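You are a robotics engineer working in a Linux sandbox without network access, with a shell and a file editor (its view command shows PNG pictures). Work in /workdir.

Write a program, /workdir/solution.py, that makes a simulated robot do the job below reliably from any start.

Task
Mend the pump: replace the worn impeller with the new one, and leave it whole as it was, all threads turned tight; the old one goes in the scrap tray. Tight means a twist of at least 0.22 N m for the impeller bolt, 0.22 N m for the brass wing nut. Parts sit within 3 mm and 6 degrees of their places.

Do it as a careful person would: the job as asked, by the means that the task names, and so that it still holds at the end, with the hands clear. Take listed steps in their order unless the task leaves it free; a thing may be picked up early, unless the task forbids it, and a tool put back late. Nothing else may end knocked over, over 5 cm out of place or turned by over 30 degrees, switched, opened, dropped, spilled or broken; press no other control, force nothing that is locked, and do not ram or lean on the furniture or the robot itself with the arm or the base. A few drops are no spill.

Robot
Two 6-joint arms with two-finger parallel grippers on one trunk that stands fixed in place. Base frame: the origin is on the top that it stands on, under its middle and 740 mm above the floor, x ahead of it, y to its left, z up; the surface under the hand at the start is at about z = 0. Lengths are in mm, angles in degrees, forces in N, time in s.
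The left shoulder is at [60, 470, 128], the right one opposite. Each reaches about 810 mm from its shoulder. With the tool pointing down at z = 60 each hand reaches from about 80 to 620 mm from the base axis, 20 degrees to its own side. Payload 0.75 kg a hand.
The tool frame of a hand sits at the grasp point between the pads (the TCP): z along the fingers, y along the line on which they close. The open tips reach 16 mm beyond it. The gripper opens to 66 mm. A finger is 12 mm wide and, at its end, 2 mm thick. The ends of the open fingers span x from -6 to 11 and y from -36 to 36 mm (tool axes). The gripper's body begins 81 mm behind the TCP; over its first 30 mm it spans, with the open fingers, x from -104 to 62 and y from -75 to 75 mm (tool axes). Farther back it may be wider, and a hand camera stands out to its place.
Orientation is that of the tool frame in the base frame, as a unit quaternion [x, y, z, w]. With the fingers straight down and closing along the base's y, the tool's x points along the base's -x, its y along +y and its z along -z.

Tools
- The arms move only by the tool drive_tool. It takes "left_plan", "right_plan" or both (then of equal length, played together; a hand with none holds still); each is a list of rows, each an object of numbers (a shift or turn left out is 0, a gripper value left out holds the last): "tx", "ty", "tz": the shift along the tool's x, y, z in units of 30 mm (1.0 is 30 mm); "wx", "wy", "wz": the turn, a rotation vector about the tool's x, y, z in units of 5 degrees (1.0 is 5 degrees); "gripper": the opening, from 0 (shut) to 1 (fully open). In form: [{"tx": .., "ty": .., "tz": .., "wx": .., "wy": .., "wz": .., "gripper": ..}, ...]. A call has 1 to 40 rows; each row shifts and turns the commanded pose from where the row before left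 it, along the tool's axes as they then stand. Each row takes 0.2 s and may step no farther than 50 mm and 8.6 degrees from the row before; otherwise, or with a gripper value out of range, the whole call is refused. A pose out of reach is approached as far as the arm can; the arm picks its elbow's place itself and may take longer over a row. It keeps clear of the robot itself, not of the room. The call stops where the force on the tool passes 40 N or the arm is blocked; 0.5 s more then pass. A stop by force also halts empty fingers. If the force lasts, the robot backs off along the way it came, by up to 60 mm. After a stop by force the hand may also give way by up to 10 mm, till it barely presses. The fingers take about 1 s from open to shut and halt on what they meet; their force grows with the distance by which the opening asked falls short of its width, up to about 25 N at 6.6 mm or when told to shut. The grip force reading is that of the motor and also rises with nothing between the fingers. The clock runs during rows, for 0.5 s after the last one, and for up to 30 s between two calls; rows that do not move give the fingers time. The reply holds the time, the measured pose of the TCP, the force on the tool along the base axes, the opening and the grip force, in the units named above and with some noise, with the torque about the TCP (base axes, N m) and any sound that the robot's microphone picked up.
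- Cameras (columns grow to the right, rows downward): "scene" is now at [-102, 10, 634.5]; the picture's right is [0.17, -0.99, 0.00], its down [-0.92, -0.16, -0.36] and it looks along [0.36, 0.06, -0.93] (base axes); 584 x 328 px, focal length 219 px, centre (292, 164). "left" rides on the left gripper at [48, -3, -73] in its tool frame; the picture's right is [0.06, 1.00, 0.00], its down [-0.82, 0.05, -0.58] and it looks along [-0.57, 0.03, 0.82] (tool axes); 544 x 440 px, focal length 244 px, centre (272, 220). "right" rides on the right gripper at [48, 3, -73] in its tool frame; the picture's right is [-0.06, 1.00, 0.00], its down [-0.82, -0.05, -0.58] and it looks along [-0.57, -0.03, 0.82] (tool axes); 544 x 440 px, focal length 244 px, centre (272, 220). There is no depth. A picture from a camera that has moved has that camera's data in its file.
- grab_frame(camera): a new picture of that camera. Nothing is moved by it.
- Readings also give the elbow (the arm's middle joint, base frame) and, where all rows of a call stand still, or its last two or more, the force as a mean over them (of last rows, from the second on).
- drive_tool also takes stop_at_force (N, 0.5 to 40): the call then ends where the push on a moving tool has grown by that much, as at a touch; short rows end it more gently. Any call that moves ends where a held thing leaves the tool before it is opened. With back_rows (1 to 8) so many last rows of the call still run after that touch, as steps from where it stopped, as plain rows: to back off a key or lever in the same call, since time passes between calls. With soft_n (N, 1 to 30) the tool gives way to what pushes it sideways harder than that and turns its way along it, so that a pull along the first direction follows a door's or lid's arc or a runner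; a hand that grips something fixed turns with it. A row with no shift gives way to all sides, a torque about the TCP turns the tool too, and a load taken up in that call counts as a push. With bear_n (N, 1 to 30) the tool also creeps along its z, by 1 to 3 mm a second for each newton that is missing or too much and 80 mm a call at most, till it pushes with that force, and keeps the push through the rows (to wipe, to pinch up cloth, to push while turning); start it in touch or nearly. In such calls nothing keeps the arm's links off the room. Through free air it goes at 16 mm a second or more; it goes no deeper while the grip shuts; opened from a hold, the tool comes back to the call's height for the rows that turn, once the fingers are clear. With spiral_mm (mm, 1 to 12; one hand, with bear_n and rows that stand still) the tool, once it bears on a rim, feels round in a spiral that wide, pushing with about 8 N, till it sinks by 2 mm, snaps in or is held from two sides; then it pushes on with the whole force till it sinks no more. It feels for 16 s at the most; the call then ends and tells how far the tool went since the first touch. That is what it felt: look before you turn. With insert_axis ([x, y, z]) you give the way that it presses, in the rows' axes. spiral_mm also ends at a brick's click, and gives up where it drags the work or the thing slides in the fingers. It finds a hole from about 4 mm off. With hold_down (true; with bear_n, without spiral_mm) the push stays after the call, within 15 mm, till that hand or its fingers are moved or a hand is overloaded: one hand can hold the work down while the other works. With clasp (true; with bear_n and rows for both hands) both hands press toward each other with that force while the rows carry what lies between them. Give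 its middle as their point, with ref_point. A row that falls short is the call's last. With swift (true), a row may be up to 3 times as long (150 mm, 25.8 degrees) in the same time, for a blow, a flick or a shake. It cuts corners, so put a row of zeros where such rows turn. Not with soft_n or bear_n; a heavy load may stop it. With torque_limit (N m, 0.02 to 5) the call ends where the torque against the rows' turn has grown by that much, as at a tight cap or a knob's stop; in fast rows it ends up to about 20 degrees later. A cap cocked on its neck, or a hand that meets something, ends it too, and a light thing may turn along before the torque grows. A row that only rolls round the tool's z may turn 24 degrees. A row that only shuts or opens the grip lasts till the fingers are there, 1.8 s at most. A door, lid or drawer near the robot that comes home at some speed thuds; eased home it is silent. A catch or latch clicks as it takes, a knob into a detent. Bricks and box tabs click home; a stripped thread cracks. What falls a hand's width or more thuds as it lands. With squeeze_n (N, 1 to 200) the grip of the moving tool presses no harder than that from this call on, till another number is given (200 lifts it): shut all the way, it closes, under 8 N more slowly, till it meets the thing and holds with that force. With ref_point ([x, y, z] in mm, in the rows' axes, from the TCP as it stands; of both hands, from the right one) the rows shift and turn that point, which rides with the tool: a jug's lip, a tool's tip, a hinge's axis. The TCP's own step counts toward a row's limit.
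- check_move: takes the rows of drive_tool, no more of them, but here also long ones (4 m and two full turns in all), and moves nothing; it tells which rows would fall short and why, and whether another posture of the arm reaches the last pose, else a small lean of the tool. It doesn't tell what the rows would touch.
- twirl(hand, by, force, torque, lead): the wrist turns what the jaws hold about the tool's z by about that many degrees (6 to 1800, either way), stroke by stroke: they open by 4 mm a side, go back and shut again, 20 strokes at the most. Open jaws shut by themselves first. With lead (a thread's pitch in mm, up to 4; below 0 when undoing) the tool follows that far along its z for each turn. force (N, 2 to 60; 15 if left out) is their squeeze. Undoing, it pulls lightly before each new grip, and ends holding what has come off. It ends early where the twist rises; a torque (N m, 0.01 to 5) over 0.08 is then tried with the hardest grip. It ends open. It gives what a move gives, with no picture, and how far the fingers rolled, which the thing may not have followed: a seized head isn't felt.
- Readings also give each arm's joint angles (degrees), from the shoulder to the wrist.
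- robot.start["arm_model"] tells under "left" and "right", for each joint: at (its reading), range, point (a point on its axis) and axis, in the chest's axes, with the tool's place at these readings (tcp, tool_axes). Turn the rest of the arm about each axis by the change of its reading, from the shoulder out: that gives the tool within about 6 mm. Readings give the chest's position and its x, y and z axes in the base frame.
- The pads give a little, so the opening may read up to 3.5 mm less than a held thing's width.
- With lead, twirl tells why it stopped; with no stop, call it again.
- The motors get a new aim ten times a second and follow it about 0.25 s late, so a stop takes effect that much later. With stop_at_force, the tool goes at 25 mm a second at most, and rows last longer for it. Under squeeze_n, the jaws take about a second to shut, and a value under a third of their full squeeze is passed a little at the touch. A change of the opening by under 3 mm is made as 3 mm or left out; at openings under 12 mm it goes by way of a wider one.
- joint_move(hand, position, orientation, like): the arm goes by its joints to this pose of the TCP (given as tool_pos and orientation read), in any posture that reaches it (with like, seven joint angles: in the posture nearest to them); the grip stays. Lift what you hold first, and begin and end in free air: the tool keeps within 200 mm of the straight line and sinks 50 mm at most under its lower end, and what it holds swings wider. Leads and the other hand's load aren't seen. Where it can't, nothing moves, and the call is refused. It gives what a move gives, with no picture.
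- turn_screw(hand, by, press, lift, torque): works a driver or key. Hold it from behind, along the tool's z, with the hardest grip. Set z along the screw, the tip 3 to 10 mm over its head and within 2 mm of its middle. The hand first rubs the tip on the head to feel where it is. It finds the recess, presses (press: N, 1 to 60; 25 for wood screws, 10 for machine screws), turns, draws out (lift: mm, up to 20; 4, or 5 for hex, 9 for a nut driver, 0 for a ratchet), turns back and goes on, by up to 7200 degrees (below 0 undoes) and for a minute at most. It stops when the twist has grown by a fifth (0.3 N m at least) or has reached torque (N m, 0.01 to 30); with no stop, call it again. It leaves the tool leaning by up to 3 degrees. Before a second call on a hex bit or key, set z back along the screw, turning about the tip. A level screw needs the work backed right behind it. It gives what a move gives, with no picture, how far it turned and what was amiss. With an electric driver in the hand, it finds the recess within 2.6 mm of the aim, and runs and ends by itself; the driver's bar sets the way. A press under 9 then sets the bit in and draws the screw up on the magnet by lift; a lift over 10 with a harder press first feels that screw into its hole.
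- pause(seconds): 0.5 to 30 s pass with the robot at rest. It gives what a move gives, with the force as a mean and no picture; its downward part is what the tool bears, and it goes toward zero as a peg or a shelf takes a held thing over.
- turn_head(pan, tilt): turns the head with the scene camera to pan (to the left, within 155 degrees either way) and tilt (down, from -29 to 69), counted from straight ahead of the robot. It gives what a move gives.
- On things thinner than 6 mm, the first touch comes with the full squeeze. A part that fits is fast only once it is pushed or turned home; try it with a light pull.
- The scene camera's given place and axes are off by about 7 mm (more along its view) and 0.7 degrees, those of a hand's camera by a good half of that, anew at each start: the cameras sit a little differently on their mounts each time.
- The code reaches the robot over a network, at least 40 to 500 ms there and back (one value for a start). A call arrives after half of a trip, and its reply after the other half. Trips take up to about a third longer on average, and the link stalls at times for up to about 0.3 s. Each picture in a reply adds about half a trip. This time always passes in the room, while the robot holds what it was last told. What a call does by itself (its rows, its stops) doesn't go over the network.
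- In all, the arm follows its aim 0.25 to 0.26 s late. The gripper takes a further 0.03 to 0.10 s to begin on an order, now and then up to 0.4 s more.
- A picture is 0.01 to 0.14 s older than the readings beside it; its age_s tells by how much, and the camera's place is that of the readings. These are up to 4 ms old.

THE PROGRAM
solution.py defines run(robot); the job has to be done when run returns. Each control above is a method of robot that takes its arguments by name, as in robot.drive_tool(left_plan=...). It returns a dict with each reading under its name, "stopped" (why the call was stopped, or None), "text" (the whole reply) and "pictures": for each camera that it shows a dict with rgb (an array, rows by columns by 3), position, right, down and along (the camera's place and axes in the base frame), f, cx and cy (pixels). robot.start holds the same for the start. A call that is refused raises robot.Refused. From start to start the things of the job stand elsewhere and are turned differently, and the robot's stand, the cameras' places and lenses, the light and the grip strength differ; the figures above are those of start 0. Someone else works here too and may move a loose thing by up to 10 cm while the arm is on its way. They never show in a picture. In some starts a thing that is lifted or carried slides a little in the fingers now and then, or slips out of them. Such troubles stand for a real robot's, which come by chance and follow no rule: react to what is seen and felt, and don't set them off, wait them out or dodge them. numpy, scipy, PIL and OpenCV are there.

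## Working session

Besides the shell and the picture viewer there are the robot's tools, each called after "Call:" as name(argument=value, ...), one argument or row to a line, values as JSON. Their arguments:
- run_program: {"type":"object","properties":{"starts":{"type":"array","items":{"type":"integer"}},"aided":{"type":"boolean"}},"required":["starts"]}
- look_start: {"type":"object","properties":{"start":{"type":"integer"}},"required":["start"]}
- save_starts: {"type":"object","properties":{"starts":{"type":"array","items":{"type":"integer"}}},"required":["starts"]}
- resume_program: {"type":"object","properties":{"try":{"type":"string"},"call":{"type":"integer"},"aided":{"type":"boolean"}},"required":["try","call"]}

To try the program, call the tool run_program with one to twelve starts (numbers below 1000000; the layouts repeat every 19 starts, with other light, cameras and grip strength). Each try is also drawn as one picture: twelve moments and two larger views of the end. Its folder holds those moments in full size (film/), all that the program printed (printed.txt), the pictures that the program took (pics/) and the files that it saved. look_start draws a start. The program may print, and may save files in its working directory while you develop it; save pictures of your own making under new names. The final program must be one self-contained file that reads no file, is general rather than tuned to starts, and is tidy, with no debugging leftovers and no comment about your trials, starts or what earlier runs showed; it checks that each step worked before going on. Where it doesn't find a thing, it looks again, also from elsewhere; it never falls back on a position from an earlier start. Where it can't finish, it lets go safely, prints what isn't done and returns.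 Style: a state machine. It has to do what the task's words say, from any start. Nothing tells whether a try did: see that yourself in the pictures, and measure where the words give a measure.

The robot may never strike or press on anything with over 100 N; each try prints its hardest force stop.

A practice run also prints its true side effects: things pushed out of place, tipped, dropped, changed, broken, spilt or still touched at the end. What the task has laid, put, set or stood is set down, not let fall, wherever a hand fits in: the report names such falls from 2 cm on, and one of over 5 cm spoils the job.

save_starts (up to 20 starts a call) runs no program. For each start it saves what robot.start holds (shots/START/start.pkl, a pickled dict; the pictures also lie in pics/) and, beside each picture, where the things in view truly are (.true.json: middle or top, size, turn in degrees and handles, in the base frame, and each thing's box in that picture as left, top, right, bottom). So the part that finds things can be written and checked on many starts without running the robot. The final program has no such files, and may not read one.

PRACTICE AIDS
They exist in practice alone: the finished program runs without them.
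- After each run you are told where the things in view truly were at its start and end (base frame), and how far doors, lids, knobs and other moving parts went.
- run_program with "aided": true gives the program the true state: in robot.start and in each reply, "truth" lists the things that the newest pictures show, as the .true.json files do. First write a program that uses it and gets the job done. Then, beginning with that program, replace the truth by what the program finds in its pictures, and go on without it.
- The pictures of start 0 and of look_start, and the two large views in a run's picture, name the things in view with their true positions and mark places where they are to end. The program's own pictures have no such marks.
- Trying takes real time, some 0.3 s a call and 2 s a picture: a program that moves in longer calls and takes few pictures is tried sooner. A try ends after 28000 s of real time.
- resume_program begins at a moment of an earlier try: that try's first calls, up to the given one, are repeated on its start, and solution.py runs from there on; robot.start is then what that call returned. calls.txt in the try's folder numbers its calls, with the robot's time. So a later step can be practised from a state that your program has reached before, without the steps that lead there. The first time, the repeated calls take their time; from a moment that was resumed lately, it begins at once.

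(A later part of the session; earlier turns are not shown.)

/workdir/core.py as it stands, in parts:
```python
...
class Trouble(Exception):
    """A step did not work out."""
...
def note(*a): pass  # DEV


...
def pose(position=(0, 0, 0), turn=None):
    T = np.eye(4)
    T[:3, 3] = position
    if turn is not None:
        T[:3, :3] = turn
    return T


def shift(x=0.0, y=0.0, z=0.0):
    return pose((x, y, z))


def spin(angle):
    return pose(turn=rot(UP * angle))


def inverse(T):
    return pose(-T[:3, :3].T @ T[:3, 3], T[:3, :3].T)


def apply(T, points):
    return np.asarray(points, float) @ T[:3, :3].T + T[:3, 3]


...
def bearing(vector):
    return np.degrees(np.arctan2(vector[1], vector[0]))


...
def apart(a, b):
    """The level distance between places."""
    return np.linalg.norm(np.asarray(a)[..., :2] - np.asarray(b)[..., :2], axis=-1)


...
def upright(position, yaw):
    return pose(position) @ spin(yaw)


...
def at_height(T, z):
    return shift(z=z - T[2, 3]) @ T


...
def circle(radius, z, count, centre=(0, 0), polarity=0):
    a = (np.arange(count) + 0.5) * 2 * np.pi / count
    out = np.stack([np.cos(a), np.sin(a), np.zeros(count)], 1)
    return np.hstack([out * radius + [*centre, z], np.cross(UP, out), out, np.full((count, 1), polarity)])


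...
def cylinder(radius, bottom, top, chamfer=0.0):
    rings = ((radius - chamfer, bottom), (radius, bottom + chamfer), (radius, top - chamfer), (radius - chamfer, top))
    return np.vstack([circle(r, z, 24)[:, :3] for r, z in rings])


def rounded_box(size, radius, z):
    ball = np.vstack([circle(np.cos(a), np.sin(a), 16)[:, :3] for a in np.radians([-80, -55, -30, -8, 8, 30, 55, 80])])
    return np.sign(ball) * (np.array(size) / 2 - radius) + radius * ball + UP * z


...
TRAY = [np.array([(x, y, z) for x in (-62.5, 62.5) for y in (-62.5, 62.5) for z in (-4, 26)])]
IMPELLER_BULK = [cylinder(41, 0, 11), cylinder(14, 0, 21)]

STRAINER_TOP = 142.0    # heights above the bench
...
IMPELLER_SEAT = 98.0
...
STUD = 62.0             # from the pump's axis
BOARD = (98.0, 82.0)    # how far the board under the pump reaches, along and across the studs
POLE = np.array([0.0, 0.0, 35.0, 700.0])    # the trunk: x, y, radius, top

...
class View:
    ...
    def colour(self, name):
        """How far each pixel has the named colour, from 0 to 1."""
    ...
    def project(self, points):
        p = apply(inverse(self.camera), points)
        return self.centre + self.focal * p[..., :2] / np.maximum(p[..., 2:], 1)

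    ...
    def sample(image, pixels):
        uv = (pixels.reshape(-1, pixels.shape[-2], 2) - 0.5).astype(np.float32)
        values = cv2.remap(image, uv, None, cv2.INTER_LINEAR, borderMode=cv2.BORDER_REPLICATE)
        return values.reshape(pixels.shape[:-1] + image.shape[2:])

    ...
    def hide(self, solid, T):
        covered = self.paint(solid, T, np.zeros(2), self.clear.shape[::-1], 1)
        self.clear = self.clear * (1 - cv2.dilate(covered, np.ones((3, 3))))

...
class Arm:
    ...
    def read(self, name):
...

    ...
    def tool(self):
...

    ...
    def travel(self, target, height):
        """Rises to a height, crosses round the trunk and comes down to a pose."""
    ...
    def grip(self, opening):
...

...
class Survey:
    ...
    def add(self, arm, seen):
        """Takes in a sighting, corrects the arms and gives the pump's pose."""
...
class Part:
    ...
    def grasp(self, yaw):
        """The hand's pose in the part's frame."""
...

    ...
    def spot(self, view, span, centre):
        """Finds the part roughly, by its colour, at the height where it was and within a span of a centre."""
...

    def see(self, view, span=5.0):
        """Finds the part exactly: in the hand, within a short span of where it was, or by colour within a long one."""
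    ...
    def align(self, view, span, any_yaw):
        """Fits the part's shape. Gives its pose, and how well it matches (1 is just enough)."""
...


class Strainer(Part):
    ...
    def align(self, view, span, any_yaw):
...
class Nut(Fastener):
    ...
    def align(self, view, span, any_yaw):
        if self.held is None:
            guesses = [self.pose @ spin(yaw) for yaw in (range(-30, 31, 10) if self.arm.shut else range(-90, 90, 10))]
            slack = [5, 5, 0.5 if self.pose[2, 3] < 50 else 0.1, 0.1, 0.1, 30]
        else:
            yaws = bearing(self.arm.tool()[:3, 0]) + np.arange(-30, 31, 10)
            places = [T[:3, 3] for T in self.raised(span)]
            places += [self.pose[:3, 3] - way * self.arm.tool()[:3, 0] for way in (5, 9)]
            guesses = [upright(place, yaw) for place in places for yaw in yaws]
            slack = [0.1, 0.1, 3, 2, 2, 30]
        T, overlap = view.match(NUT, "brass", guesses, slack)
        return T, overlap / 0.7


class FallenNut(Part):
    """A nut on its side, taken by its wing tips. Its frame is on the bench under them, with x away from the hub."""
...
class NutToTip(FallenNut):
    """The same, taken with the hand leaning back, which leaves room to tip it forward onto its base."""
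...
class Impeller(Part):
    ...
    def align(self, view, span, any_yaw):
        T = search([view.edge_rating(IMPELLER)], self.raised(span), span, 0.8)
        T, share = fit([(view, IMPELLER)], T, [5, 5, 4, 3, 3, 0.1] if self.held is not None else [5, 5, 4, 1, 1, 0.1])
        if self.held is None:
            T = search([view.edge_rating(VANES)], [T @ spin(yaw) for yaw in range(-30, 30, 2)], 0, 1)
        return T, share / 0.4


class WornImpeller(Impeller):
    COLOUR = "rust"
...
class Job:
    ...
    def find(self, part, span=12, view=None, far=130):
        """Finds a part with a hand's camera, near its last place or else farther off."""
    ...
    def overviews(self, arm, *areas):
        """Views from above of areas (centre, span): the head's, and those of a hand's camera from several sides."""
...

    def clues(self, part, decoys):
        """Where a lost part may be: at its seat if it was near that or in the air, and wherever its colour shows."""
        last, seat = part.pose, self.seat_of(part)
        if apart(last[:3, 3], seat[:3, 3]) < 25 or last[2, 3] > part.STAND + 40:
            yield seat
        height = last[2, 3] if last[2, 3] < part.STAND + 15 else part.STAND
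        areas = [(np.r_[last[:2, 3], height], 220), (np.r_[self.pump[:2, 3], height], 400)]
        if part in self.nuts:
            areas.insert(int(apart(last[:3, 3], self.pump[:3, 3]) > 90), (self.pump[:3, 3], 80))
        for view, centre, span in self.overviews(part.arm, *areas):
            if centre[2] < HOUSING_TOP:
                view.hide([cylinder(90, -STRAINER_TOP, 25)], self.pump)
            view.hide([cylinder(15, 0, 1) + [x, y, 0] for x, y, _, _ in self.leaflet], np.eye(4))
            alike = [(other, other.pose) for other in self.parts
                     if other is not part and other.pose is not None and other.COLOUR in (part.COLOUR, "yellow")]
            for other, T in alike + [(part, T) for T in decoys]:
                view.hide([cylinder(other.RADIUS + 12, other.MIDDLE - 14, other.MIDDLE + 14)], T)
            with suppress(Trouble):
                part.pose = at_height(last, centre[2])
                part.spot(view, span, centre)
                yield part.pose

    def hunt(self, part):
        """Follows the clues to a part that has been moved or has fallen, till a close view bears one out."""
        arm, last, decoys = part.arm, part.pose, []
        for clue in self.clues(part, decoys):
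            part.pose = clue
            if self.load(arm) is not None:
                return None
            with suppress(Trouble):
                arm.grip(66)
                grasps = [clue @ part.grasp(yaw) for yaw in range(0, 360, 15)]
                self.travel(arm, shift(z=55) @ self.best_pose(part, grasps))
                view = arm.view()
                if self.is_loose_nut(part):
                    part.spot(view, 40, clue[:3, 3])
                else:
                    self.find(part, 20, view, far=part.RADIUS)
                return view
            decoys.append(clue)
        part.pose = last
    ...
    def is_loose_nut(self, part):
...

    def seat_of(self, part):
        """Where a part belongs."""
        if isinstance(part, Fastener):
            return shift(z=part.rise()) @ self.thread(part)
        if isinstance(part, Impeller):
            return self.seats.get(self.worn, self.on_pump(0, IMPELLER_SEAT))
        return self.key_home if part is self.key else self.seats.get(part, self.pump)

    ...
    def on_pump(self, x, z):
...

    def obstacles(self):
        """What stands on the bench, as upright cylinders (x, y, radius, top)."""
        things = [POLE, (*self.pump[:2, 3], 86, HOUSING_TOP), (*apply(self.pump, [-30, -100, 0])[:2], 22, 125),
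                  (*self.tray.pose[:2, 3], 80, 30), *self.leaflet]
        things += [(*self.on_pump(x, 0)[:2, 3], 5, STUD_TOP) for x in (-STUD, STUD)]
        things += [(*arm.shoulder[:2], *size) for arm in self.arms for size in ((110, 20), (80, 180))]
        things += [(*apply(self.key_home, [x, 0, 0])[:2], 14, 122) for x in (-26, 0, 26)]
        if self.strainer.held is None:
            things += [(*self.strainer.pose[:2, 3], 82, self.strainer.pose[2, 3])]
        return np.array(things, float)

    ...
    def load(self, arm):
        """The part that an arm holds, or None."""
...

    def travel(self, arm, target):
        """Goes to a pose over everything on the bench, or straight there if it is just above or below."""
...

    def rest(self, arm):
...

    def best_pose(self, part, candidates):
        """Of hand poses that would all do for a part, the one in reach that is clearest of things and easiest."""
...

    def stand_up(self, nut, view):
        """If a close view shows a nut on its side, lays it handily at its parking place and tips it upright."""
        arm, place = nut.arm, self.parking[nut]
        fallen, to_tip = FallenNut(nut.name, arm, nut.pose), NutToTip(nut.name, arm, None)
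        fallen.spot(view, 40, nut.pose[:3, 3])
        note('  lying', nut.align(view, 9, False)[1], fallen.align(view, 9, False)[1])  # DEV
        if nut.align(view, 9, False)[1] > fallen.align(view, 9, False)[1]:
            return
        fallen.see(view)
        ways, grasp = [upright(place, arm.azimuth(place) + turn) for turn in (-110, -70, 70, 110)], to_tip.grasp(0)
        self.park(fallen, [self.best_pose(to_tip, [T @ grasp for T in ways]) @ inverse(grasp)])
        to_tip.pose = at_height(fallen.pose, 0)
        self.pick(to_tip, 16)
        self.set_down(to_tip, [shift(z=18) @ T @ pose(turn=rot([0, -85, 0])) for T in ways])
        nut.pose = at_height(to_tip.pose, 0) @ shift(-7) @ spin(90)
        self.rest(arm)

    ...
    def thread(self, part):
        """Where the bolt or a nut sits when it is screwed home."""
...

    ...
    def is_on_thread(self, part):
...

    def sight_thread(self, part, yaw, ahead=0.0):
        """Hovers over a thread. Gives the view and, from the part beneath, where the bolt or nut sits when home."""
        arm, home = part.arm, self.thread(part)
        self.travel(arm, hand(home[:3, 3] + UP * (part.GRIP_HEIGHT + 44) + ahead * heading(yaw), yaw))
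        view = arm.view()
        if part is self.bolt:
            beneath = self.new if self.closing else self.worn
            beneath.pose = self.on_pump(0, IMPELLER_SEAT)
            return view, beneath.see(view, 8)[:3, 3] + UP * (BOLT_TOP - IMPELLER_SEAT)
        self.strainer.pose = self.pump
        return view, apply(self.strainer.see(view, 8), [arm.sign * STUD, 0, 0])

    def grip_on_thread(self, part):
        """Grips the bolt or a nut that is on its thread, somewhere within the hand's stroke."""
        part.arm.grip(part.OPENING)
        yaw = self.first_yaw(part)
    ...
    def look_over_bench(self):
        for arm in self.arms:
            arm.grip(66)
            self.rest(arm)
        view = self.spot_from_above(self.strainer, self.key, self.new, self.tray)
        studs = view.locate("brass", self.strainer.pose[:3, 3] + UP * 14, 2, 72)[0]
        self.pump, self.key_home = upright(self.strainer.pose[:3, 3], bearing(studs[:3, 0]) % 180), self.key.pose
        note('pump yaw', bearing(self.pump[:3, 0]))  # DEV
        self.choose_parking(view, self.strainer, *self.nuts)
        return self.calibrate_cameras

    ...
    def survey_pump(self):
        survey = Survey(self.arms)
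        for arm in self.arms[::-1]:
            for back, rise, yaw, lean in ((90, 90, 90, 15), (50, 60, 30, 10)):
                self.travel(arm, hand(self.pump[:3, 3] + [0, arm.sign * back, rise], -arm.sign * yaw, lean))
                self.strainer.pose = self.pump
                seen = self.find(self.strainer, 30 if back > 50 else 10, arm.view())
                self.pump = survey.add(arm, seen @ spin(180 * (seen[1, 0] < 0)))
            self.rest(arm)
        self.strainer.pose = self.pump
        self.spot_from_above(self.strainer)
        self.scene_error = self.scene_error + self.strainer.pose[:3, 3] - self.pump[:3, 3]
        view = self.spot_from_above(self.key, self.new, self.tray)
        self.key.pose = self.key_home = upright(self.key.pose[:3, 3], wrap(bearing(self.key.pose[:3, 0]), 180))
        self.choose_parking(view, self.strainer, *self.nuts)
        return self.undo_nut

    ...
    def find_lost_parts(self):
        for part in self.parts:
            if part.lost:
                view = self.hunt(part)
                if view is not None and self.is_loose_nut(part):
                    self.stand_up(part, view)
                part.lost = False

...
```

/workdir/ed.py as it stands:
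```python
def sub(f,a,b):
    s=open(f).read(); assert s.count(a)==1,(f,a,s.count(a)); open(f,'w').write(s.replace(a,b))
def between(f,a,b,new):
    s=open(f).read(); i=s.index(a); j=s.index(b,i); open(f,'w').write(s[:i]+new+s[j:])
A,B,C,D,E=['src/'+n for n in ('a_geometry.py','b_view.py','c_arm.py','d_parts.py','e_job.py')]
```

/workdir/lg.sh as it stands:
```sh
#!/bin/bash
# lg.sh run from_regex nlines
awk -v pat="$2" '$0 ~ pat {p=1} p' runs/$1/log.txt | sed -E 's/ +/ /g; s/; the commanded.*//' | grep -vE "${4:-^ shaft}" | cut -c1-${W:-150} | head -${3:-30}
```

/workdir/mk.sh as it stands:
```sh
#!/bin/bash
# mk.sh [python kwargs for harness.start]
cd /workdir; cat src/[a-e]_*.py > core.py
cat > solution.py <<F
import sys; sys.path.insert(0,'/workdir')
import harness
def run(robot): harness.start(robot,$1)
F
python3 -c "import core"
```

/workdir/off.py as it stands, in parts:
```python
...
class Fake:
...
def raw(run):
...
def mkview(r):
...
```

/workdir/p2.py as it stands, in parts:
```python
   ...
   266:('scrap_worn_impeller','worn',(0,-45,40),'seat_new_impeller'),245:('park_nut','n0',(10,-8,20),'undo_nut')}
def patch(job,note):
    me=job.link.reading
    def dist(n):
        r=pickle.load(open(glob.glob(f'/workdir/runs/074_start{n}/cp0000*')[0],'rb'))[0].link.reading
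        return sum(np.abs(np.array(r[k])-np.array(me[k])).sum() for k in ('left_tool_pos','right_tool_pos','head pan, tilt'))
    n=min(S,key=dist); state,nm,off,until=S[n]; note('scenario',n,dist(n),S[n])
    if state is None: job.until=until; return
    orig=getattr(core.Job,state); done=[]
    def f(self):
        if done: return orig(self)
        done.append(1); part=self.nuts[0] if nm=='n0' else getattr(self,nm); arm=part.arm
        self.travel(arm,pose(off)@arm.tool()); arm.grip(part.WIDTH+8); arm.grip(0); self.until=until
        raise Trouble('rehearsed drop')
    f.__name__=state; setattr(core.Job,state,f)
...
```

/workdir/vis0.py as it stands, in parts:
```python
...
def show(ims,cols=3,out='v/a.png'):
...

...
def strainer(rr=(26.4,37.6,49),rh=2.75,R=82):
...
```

View /workdir/v/a.png

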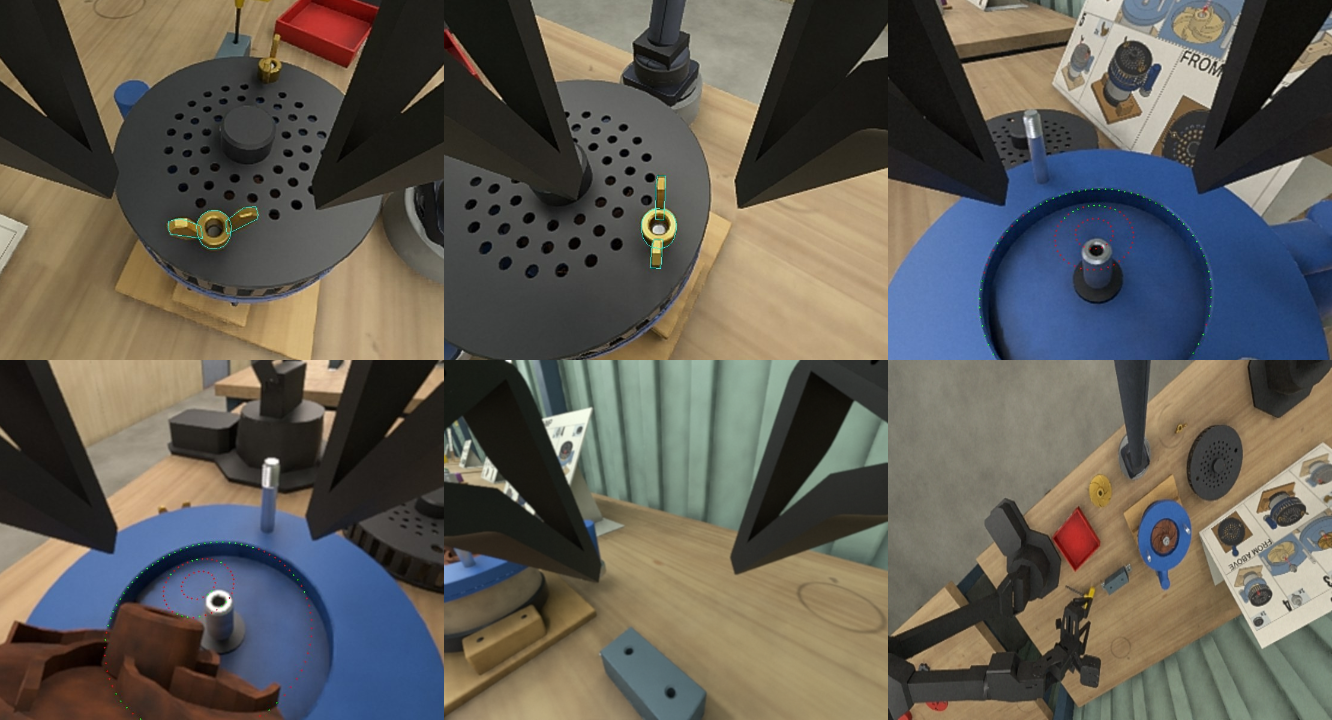

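```bash
cd /workdir && export OMP_NUM_THREADS=1; cat runs/07[234]_start*/log.txt runs/06[67]_start*/log.txt | grep -E "^  see (left|right) wing" | awk '{print $NF}' | sort -n | awk '{a[NR]=$1} END{print NR; for(i=1;i<=16;i++) printf a[i]" "; print ""; print a[int(NR*.02)],a[int(NR*.05)],a[int(NR*.5)]}'
cat > t102.py <<'EOF'
from off import *
import core
core.NewImpeller=core.Impeller
core.note=lambda *a:None
RING=np.vstack([circle(r,z,36)[:,:3] for r,z in ((22,6),(33,4))])
def tint(v,p,T):
    uv=v.project(apply(T,RING)); c=v.sample(v.clear,uv[None])[0]
    return (v.sample(v.colour(p.COLOUR),uv[None])[0]*c).sum()/max(c.sum(),1), c.mean()
res={}
for d in sorted(glob.glob('runs/07[234]_start*'))+['runs/075_start265','runs/075_start266']:
  for st,attr in (('lift_worn_impeller','worn'),('scrap_worn_impeller','worn'),('seat_new_impeller','new'),('check_new_impeller','new'),('start_bolt','new'),('undo_bolt','worn')):
    cps=sorted(glob.glob(d+f'/cp*_{st}.pkl'))
    if not cps: continue
    job,_=pickle.load(open(cps[-1 if '075' not in d else min(1,len(cps)-1)],'rb')); n=job.link.calls
    p=getattr(job,attr)
    f=[x for x in sorted(glob.glob(d+'/v/raw*.pkl')) if int(x[-8:-4])>n]
    if not f: continue
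    R=pickle.load(open(f[0],'rb'))
    pose0=p.pose if st not in('undo_bolt','start_bolt') else job.on_pump(0,100); held0=p.held
    if '075' in d: pose0=job.on_pump(0,100); held0=None
    for i,k in enumerate(sorted(R)[:3]):
        v=mkview(R[k]); arm=p.arm; tool=v.camera@inverse(arm.mount); arm.tool=lambda tool=tool:tool
        p.held=held0; p.pose=pose0 if held0 is None else tool@held0
        try: T,s=p.align(v,20 if '075' in d else 8,False)
        except Exception as e: continue
        if s>1: res.setdefault((st,i) if '075' not in d else (d[-3:],st,i),[]).append(tint(v,p,T)[0])
for k,a in res.items(): print(k,len(a),np.round(np.sort(a)[:4],2).tolist(),round(float(np.median(a)),2))
EOF
python3 t102.py 2>&1 | grep -v "^('26[56]', '\(lift\|undo\)"
```

```text
1212
0.0 0.0 0.0 0.0 0.0 0.0 0.0 0.32 0.71 0.77 1.07 1.09 1.12 1.15 1.15 1.18 
1.21 1.26 1.33
('lift_worn_impeller', 0) 35 [0.6100000143051147, 0.6399999856948853, 0.6499999761581421, 0.6700000166893005] 0.72
('lift_worn_impeller', 1) 35 [0.550000011920929, 0.5699999928474426, 0.6100000143051147, 0.6100000143051147] 0.67
('lift_worn_impeller', 2) 29 [0.3799999952316284, 0.4000000059604645, 0.4099999964237213, 0.4300000071525574] 0.48
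('scrap_worn_impeller', 1) 34 [0.41999998688697815, 0.4399999976158142, 0.46000000834465027, 0.46000000834465027] 0.52
('seat_new_impeller', 0) 32 [0.8700000047683716, 0.8899999856948853, 0.9100000262260437, 0.949999988079071] 1.0
('seat_new_impeller', 1) 32 [0.9300000071525574, 0.9300000071525574, 0.9399999976158142, 0.9399999976158142] 1.0
('seat_new_impeller', 2) 31 [0.9100000262260437, 0.9200000166893005, 0.9300000071525574, 0.9300000071525574] 1.0
('check_new_impeller', 0) 34 [0.6299999952316284, 0.6399999856948853, 0.6600000262260437, 0.6700000166893005] 0.8
('start_bolt', 0) 33 [0.7599999904632568, 0.7900000214576721, 0.7900000214576721, 0.800000011920929] 0.83
('undo_bolt', 0) 35 [0.47999998927116394, 0.5, 0.5, 0.5] 0.58
('undo_bolt', 1) 35 [0.49000000953674316, 0.49000000953674316, 0.5099999904632568, 0.5099999904632568] 0.59
('undo_bolt', 2) 35 [0.4399999976158142, 0.44999998807907104, 0.44999998807907104, 0.4699999988079071] 0.54
('scrap_worn_impeller', 2) 1 [0.0] 0.0
('265', 'scrap_worn_impeller', 0) 1 [0.0] 0.0
('265', 'scrap_worn_impeller', 2) 1 [0.0] 0.0
```

```bash
cd /workdir && grep -H "lying" runs/0[67]*/log.txt | sed -E 's/runs.//; s/log.txt//; s/ +/ /g' | sort -u | head -20; ./lg.sh 075_start258 "lying" 7; grep -n "pose is None\|pose is not None" src/*.py
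```

```text
068_start232/: lying 0.88 0.65
068_start232/: lying 0.89 0.65
068_start232/: lying 0.89 0.66
068_start232/: lying 0.9 0.65
068_start232/: lying 0.95 0.66
069_start232/: lying 0.67 1.12
069_start232/: lying 0.98 0.88
069_start232/: lying 0.98 0.89
069_start232/: lying 0.99 0.88
069_start232/: lying 1.02 0.87
070_start232/: lying 0.74 1.13
071_start53/: lying 0.91 1.24
072_start234/: lying 0.88 1.25
075_start245/: lying 0.86 0.99
075_start245/: lying 0.89 0.93
075_start245/: lying 0.89 1.0
075_start245/: lying 0.89 1.02
075_start245/: lying 0.89 1.03
075_start245/: lying 0.9 1.03
075_start256/: lying 0.82 0.99
 lying 0.71 1.02
 see left wing nut [182.94 57.09 141.9 ] -24 0.0 d [ 4.47 -0.49 0. ] 1.02
 best -1.61 -124
 best -12.83 -24
 see left wing nut [185.67 57.52 141.9 ] -5 0.0 d [ 2.73 0.42 -0. ] 0.95
 spot left wing nut [120.08 -11.2 146.9 ] 0.73
TROUBLE Trouble('the left wing nut is not where it was expected')
src/e_job.py:96:                     if other is not part and other.pose is not None and other.COLOUR in (part.COLOUR, "yellow")]
src/e_job.py:364:        return part.pose is None or part.held is None and apart(part.pose[:3, 3], self.thread(part)[:3, 3]) < 9
```

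```bash
cd /workdir && export OMP_NUM_THREADS=1; python3 - <<'EOF'
from off import *
from vis0 import show
R=raw('075_start257'); ims=[]
for k in (134,137):
    v=mkview(R[k]); c=v.project(np.array([[194,110.5,158.]]))[0].astype(int); w=np.s_[c[1]-50:c[1]+50,c[0]-50:c[0]+50]
    rgb=cv2.imdecode(R[k][0],1)
    for im in (rgb[w],np.dstack([v.colour('brass')[w]*255]*3).astype(np.uint8)): ims.append(cv2.resize(im[::-1,::-1],(300,300),interpolation=cv2.INTER_NEAREST))
show(ims,4)
EOF
```

```text
(no output)
```

View /workdir/v/a.png

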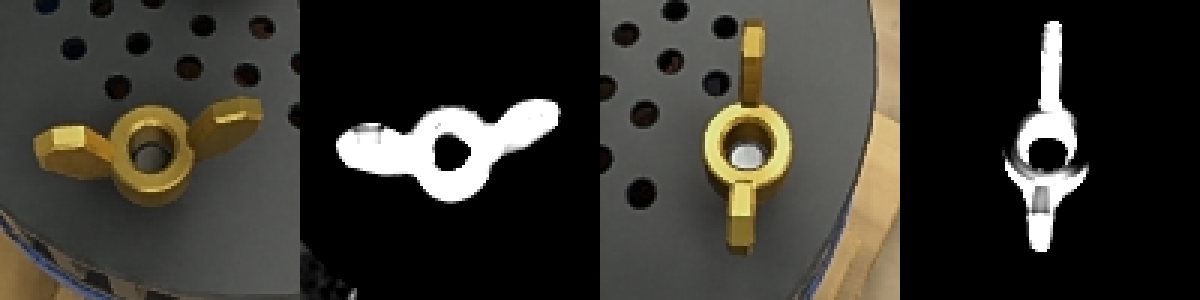

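```bash
cd /workdir && export OMP_NUM_THREADS=1; python3 - <<'EOF'
from off import *
np.set_printoptions(precision=2)
R=raw('075_start257')
v=mkview(R[137]); c=v.project(np.array([[194,110.5,158.]]))[0].astype(int); w=np.s_[c[1]-50:c[1]+50,c[0]-50:c[0]+50]
rgb=cv2.imdecode(R[137][0],1)[w]; m=v.colour('brass')[w]
sel=(m<0.5)&(rgb[...,0]>200)&(rgb[...,1]>190)
print(sel.sum(), np.median(rgb[sel],0), [np.percentile(x[w][sel],[10,50,90]) for x in (v.light,v.red,v.yellow)])
# how much of other pictures would a highlight rule take in
import random; random.seed(1)
ds=sorted(glob.glob('runs/07[234]_start*'))
for name,rule in (('a',lambda v:np.minimum(np.minimum(v.yellow-0.02,v.light-0.2),-0.06-v.red)),):
  out=[]
  for d in ds:
    R=raw(d[5:]); ks=random.sample(sorted(R),8); t=0
    for k in ks:
        v=mkview(R[k]); b=v.colour('brass')>0.5; e=(rule(v)>0)&~(cv2.dilate(b.astype(np.uint8),np.ones((9,9)))>0); t=max(t,e.sum())
    out.append(int(t))
  print(name,out)
EOF
```

```text
253 [227. 223. 141.] [array([0.14, 0.3 , 0.36]), array([-0.14, -0.11, -0.06]), array([-0.02,  0.13,  0.21])]
a [800, 965, 611, 1342, 38, 0, 1137, 313, 7, 29, 331, 10, 62, 47, 49, 35, 1467, 1100, 0, 0, 142, 10, 1069, 32, 373, 1513, 81, 1249, 81, 23, 0, 8, 410, 937, 83, 0]
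```

```bash
cd /workdir && cat > e26.py <<'EOF'
from ed import *
between(E,'''    def clues(self, part, decoys):''','''    def seat_of(self, part):''','''    def clues(self, part, decoys):
        """Where a lost part may be: at its seat if it was near that or in the air, and wherever its colour shows."""
        last, seat, pump = part.pose, self.seat_of(part), self.pump[:3, 3]
        if apart(last[:3, 3], seat[:3, 3]) < 25 or last[2, 3] > part.STAND + 40:
            yield seat
        height = last[2, 3] if last[2, 3] < part.STAND + 15 else part.STAND
        areas = [(np.r_[last[:2, 3], height], 220), (np.r_[pump[:2], height], 400)]
        if part in self.nuts:
            areas.insert(0 if apart(last[:3, 3], pump) < 90 else 1, (pump, 70))
        alike = [(other, other.pose) for other in self.parts
                 if other is not part and other.COLOUR in (part.COLOUR, "yellow")]
        for view, centre, span in self.overviews(part.arm, *areas):
            view.hide(PUMP_BULK if centre is not pump else PUMP_BULK[:1], at_height(self.pump, 0))
            view.hide([cylinder(15, 0, 1) + [x, y, 0] for x, y, _, _ in self.leaflet], np.eye(4))
            for other, T in alike + [(part, T) for T in decoys]:
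                view.hide([cylinder(other.RADIUS + 8, other.MIDDLE - 14, other.MIDDLE + 14)], T)
            with suppress(Trouble):
                part.pose = at_height(last, centre[2])
                part.spot(view, span, centre)
                yield part.pose

    def identify(self, part):
        """Takes a close look at a part. Gives it as it lies, for a loose nut may be on its side."""
        arm, grasps = part.arm, [part.pose @ part.grasp(yaw) for yaw in range(0, 360, 15)]
        arm.grip(66)
        self.travel(arm, shift(z=55) @ self.best_pose(part, grasps))
        view = arm.view()
        if part in self.nuts and not self.is_on_thread(part):
            ways = part, FallenNut(part.name, arm, part.pose)
            for way in ways:
                way.spot(view, 20, way.pose[:3, 3])
            note('  lying', *[float(way.align(view, 9, False)[1]) for way in ways])  # DEV
            part = max(ways, key=lambda way: way.align(view, 9, False)[1])
        self.find(part, 20, view, far=part.RADIUS)
        return part

    def hunt(self, part):
        """Follows the clues to a part that has been moved or has fallen, till one is borne out."""
        last, decoys = part.pose, []
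        for clue in self.clues(part, decoys):
            part.pose = clue
            with suppress(Trouble):
                return part if self.load(part.arm) else self.identify(part)
            decoys.append(clue)
        part.pose = last
        raise Trouble(f"the {part.name} is nowhere to be seen")

''')
between(E,'''    def stand_up(self, nut, view):''','''        ways, grasp = [upright(place''','''    def stand_up(self, nut, fallen):
        """Lays a nut that is on its side handily at its parking place, and tips it upright."""
        arm, place, to_tip = nut.arm, self.parking[nut], NutToTip(nut.name, nut.arm, None)
''')
sub(E,'''                view = self.hunt(part)
                if view is not None and self.is_loose_nut(part):
                    self.stand_up(part, view)
''','''                found = self.hunt(part)
                if found is not part:
                    self.stand_up(part, found)
''')
sub(E,'''        return part.pose is None or part.held is None and apart''','''        return part.held is None and apart''')
sub(E,'''    def obstacles(self):''','''    def place_pump(self, T):
        """Notes where the pump stands, with its parts still on it."""
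        self.pump = self.strainer.pose = T
        self.worn.pose = self.on_pump(0, IMPELLER_SEAT)
        for part in (self.bolt, *self.nuts):
            part.pose = self.thread(part)

    def obstacles(self):''')
sub(E,'''        self.pump, self.key_home = upright(self.strainer.pose[:3, 3], bearing(studs[:3, 0]) % 180), self.key.pose
''','''        self.place_pump(upright(self.strainer.pose[:3, 3], bearing(studs[:3, 0]) % 180))
        self.key_home = self.key.pose
''')
sub(E,'''                self.strainer.pose = self.pump
                seen = self.find(self.strainer, 30 if back > 50 else 10, arm.view())
                self.pump = survey.add(arm, seen @ spin(180 * (seen[1, 0] < 0)))
            self.rest(arm)
        self.strainer.pose = self.pump
''','''                seen = self.find(self.strainer, 30 if back > 50 else 10, arm.view())
                self.place_pump(survey.add(arm, seen @ spin(180 * (seen[1, 0] < 0))))
            self.rest(arm)
''')
sub(A,'''BOARD = (98.0, 82.0)    # how far the board under the pump reaches, along and across the studs
''','''BOARD = (98.0, 82.0)    # how far the board under the pump reaches, along and across the studs
''')
sub(A,'''IMPELLER_BULK = ''','''PUMP_BULK = [rounded_box((206, 174, 20), 1, 10), cylinder(90, 0, 167)]
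IMPELLER_BULK = ''')
sub(D,'''        return T, overlap / 0.7


class FallenNut''','''        return T, overlap / (0.6 if self.held is None and T[2, 3] > 50 else 0.7)


class FallenNut''')
sub(D,'''        return T, share / 0.4


class Worn''','''        ring = view.project(apply(T, circle(28, 5, 48)[:, :3]))
        tint = np.average(view.sample(view.colour(self.COLOUR), ring), weights=view.sample(view.clear, ring) + 1e-6)
        note('  tint', float(tint))  # DEV
        return T, min(share / 0.4, tint / 0.15)


class Worn''')
EOF
python3 e26.py && ./mk.sh "patch=__import__('p2').patch" && grep -n "PUMP_BULK" src/*.py
```

```text
src/a_geometry.py:193:PUMP_BULK = [rounded_box((206, 174, 20), 1, 10), cylinder(90, 0, 167)]
src/e_job.py:94:            view.hide(PUMP_BULK if centre is not pump else PUMP_BULK[:1], at_height(self.pump, 0))
```

```bash
cd /workdir && cat > e27.py <<'EOF'
from ed import *
between(E,'''        alike = [(other, other.pose)''','''            with suppress(Trouble):
                part.pose = at_height(last, centre[2])''','''        alike = [(other, other.pose) for other in self.parts
                 if other is not part and other.COLOUR in (part.COLOUR, "yellow")]
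        for view, centre, span in self.overviews(part.arm, *areas):
            if centre is not pump:
                view.hide(PUMP_BULK, at_height(self.pump, 0))
                view.hide([cylinder(15, 0, 1) + [x, y, 0] for x, y, _, _ in self.leaflet], np.eye(4))
            for other, T in alike + [(part, T) for T in decoys]:
                if centre is not pump or T[2, 3] > STRAINER_TOP - 10:
                    view.hide([cylinder(other.RADIUS + 8, other.MIDDLE - 14, other.MIDDLE + 14)], T)
''')
EOF
python3 e27.py && python3 - <<'EOF'
import re
s=open('/workdir/p2.py').read()
i=s.index('S={'); j=s.index('def patch')
s=s[:i]+'''S={245:('park_nut','n0',(10,-8,20),'undo_nut'),256:('park_nut','n0',(28,-22,25),'undo_nut'),257:('park_nut','n0',(0,0,30),'undo_nut'),
   258:('park_nut','n0',(-40,-15,35),'undo_nut'),259:('park_nut','n0',(40,-35,45),'undo_nut'),260:('park_nut','n0',(0,30,35),'undo_nut'),
   261:('park_nut','n0',(-20,120,35),'undo_nut'),262:('park_nut','n0',(8,3,35),'undo_nut'),263:('park_nut','n0',(60,160,35),'undo_nut'),
   264:('scrap_worn_impeller','worn',(0,-5,25),'seat_new_impeller'),265:('scrap_worn_impeller','worn',(60,-380,60),'seat_new_impeller'),
   266:('scrap_worn_impeller','worn',(0,-140,60),'seat_new_impeller')}
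'''+s[j:]
open('/workdir/p2.py','w').write(s)
EOF
./mk.sh "patch=__import__('p2').patch" && export OMP_NUM_THREADS=1 && python3 - <<'EOF'
from off import *
import core
core.NewImpeller=core.Impeller
job,_=pickle.load(open(sorted(glob.glob('runs/074_start256/cp*check_new*'))[0],'rb')); R=raw('074_start256'); k=[k for k in sorted(R) if k>job.link.calls][0]
core.note=print; job.new.pose=shift(z=2)@job.seat_of(job.new); job.new.see(mkview(R[k]),20)
print(np.ptp(PUMP_BULK[0],axis=0))
EOF
```

```text
  tint 0.7989019155502319
  see new impeller [191.3  50.2  99.3] 90 0.9 d [ 0.5  0.3 -3. ] 1.9285714285714286
[205.9 173.9  20. ]
```

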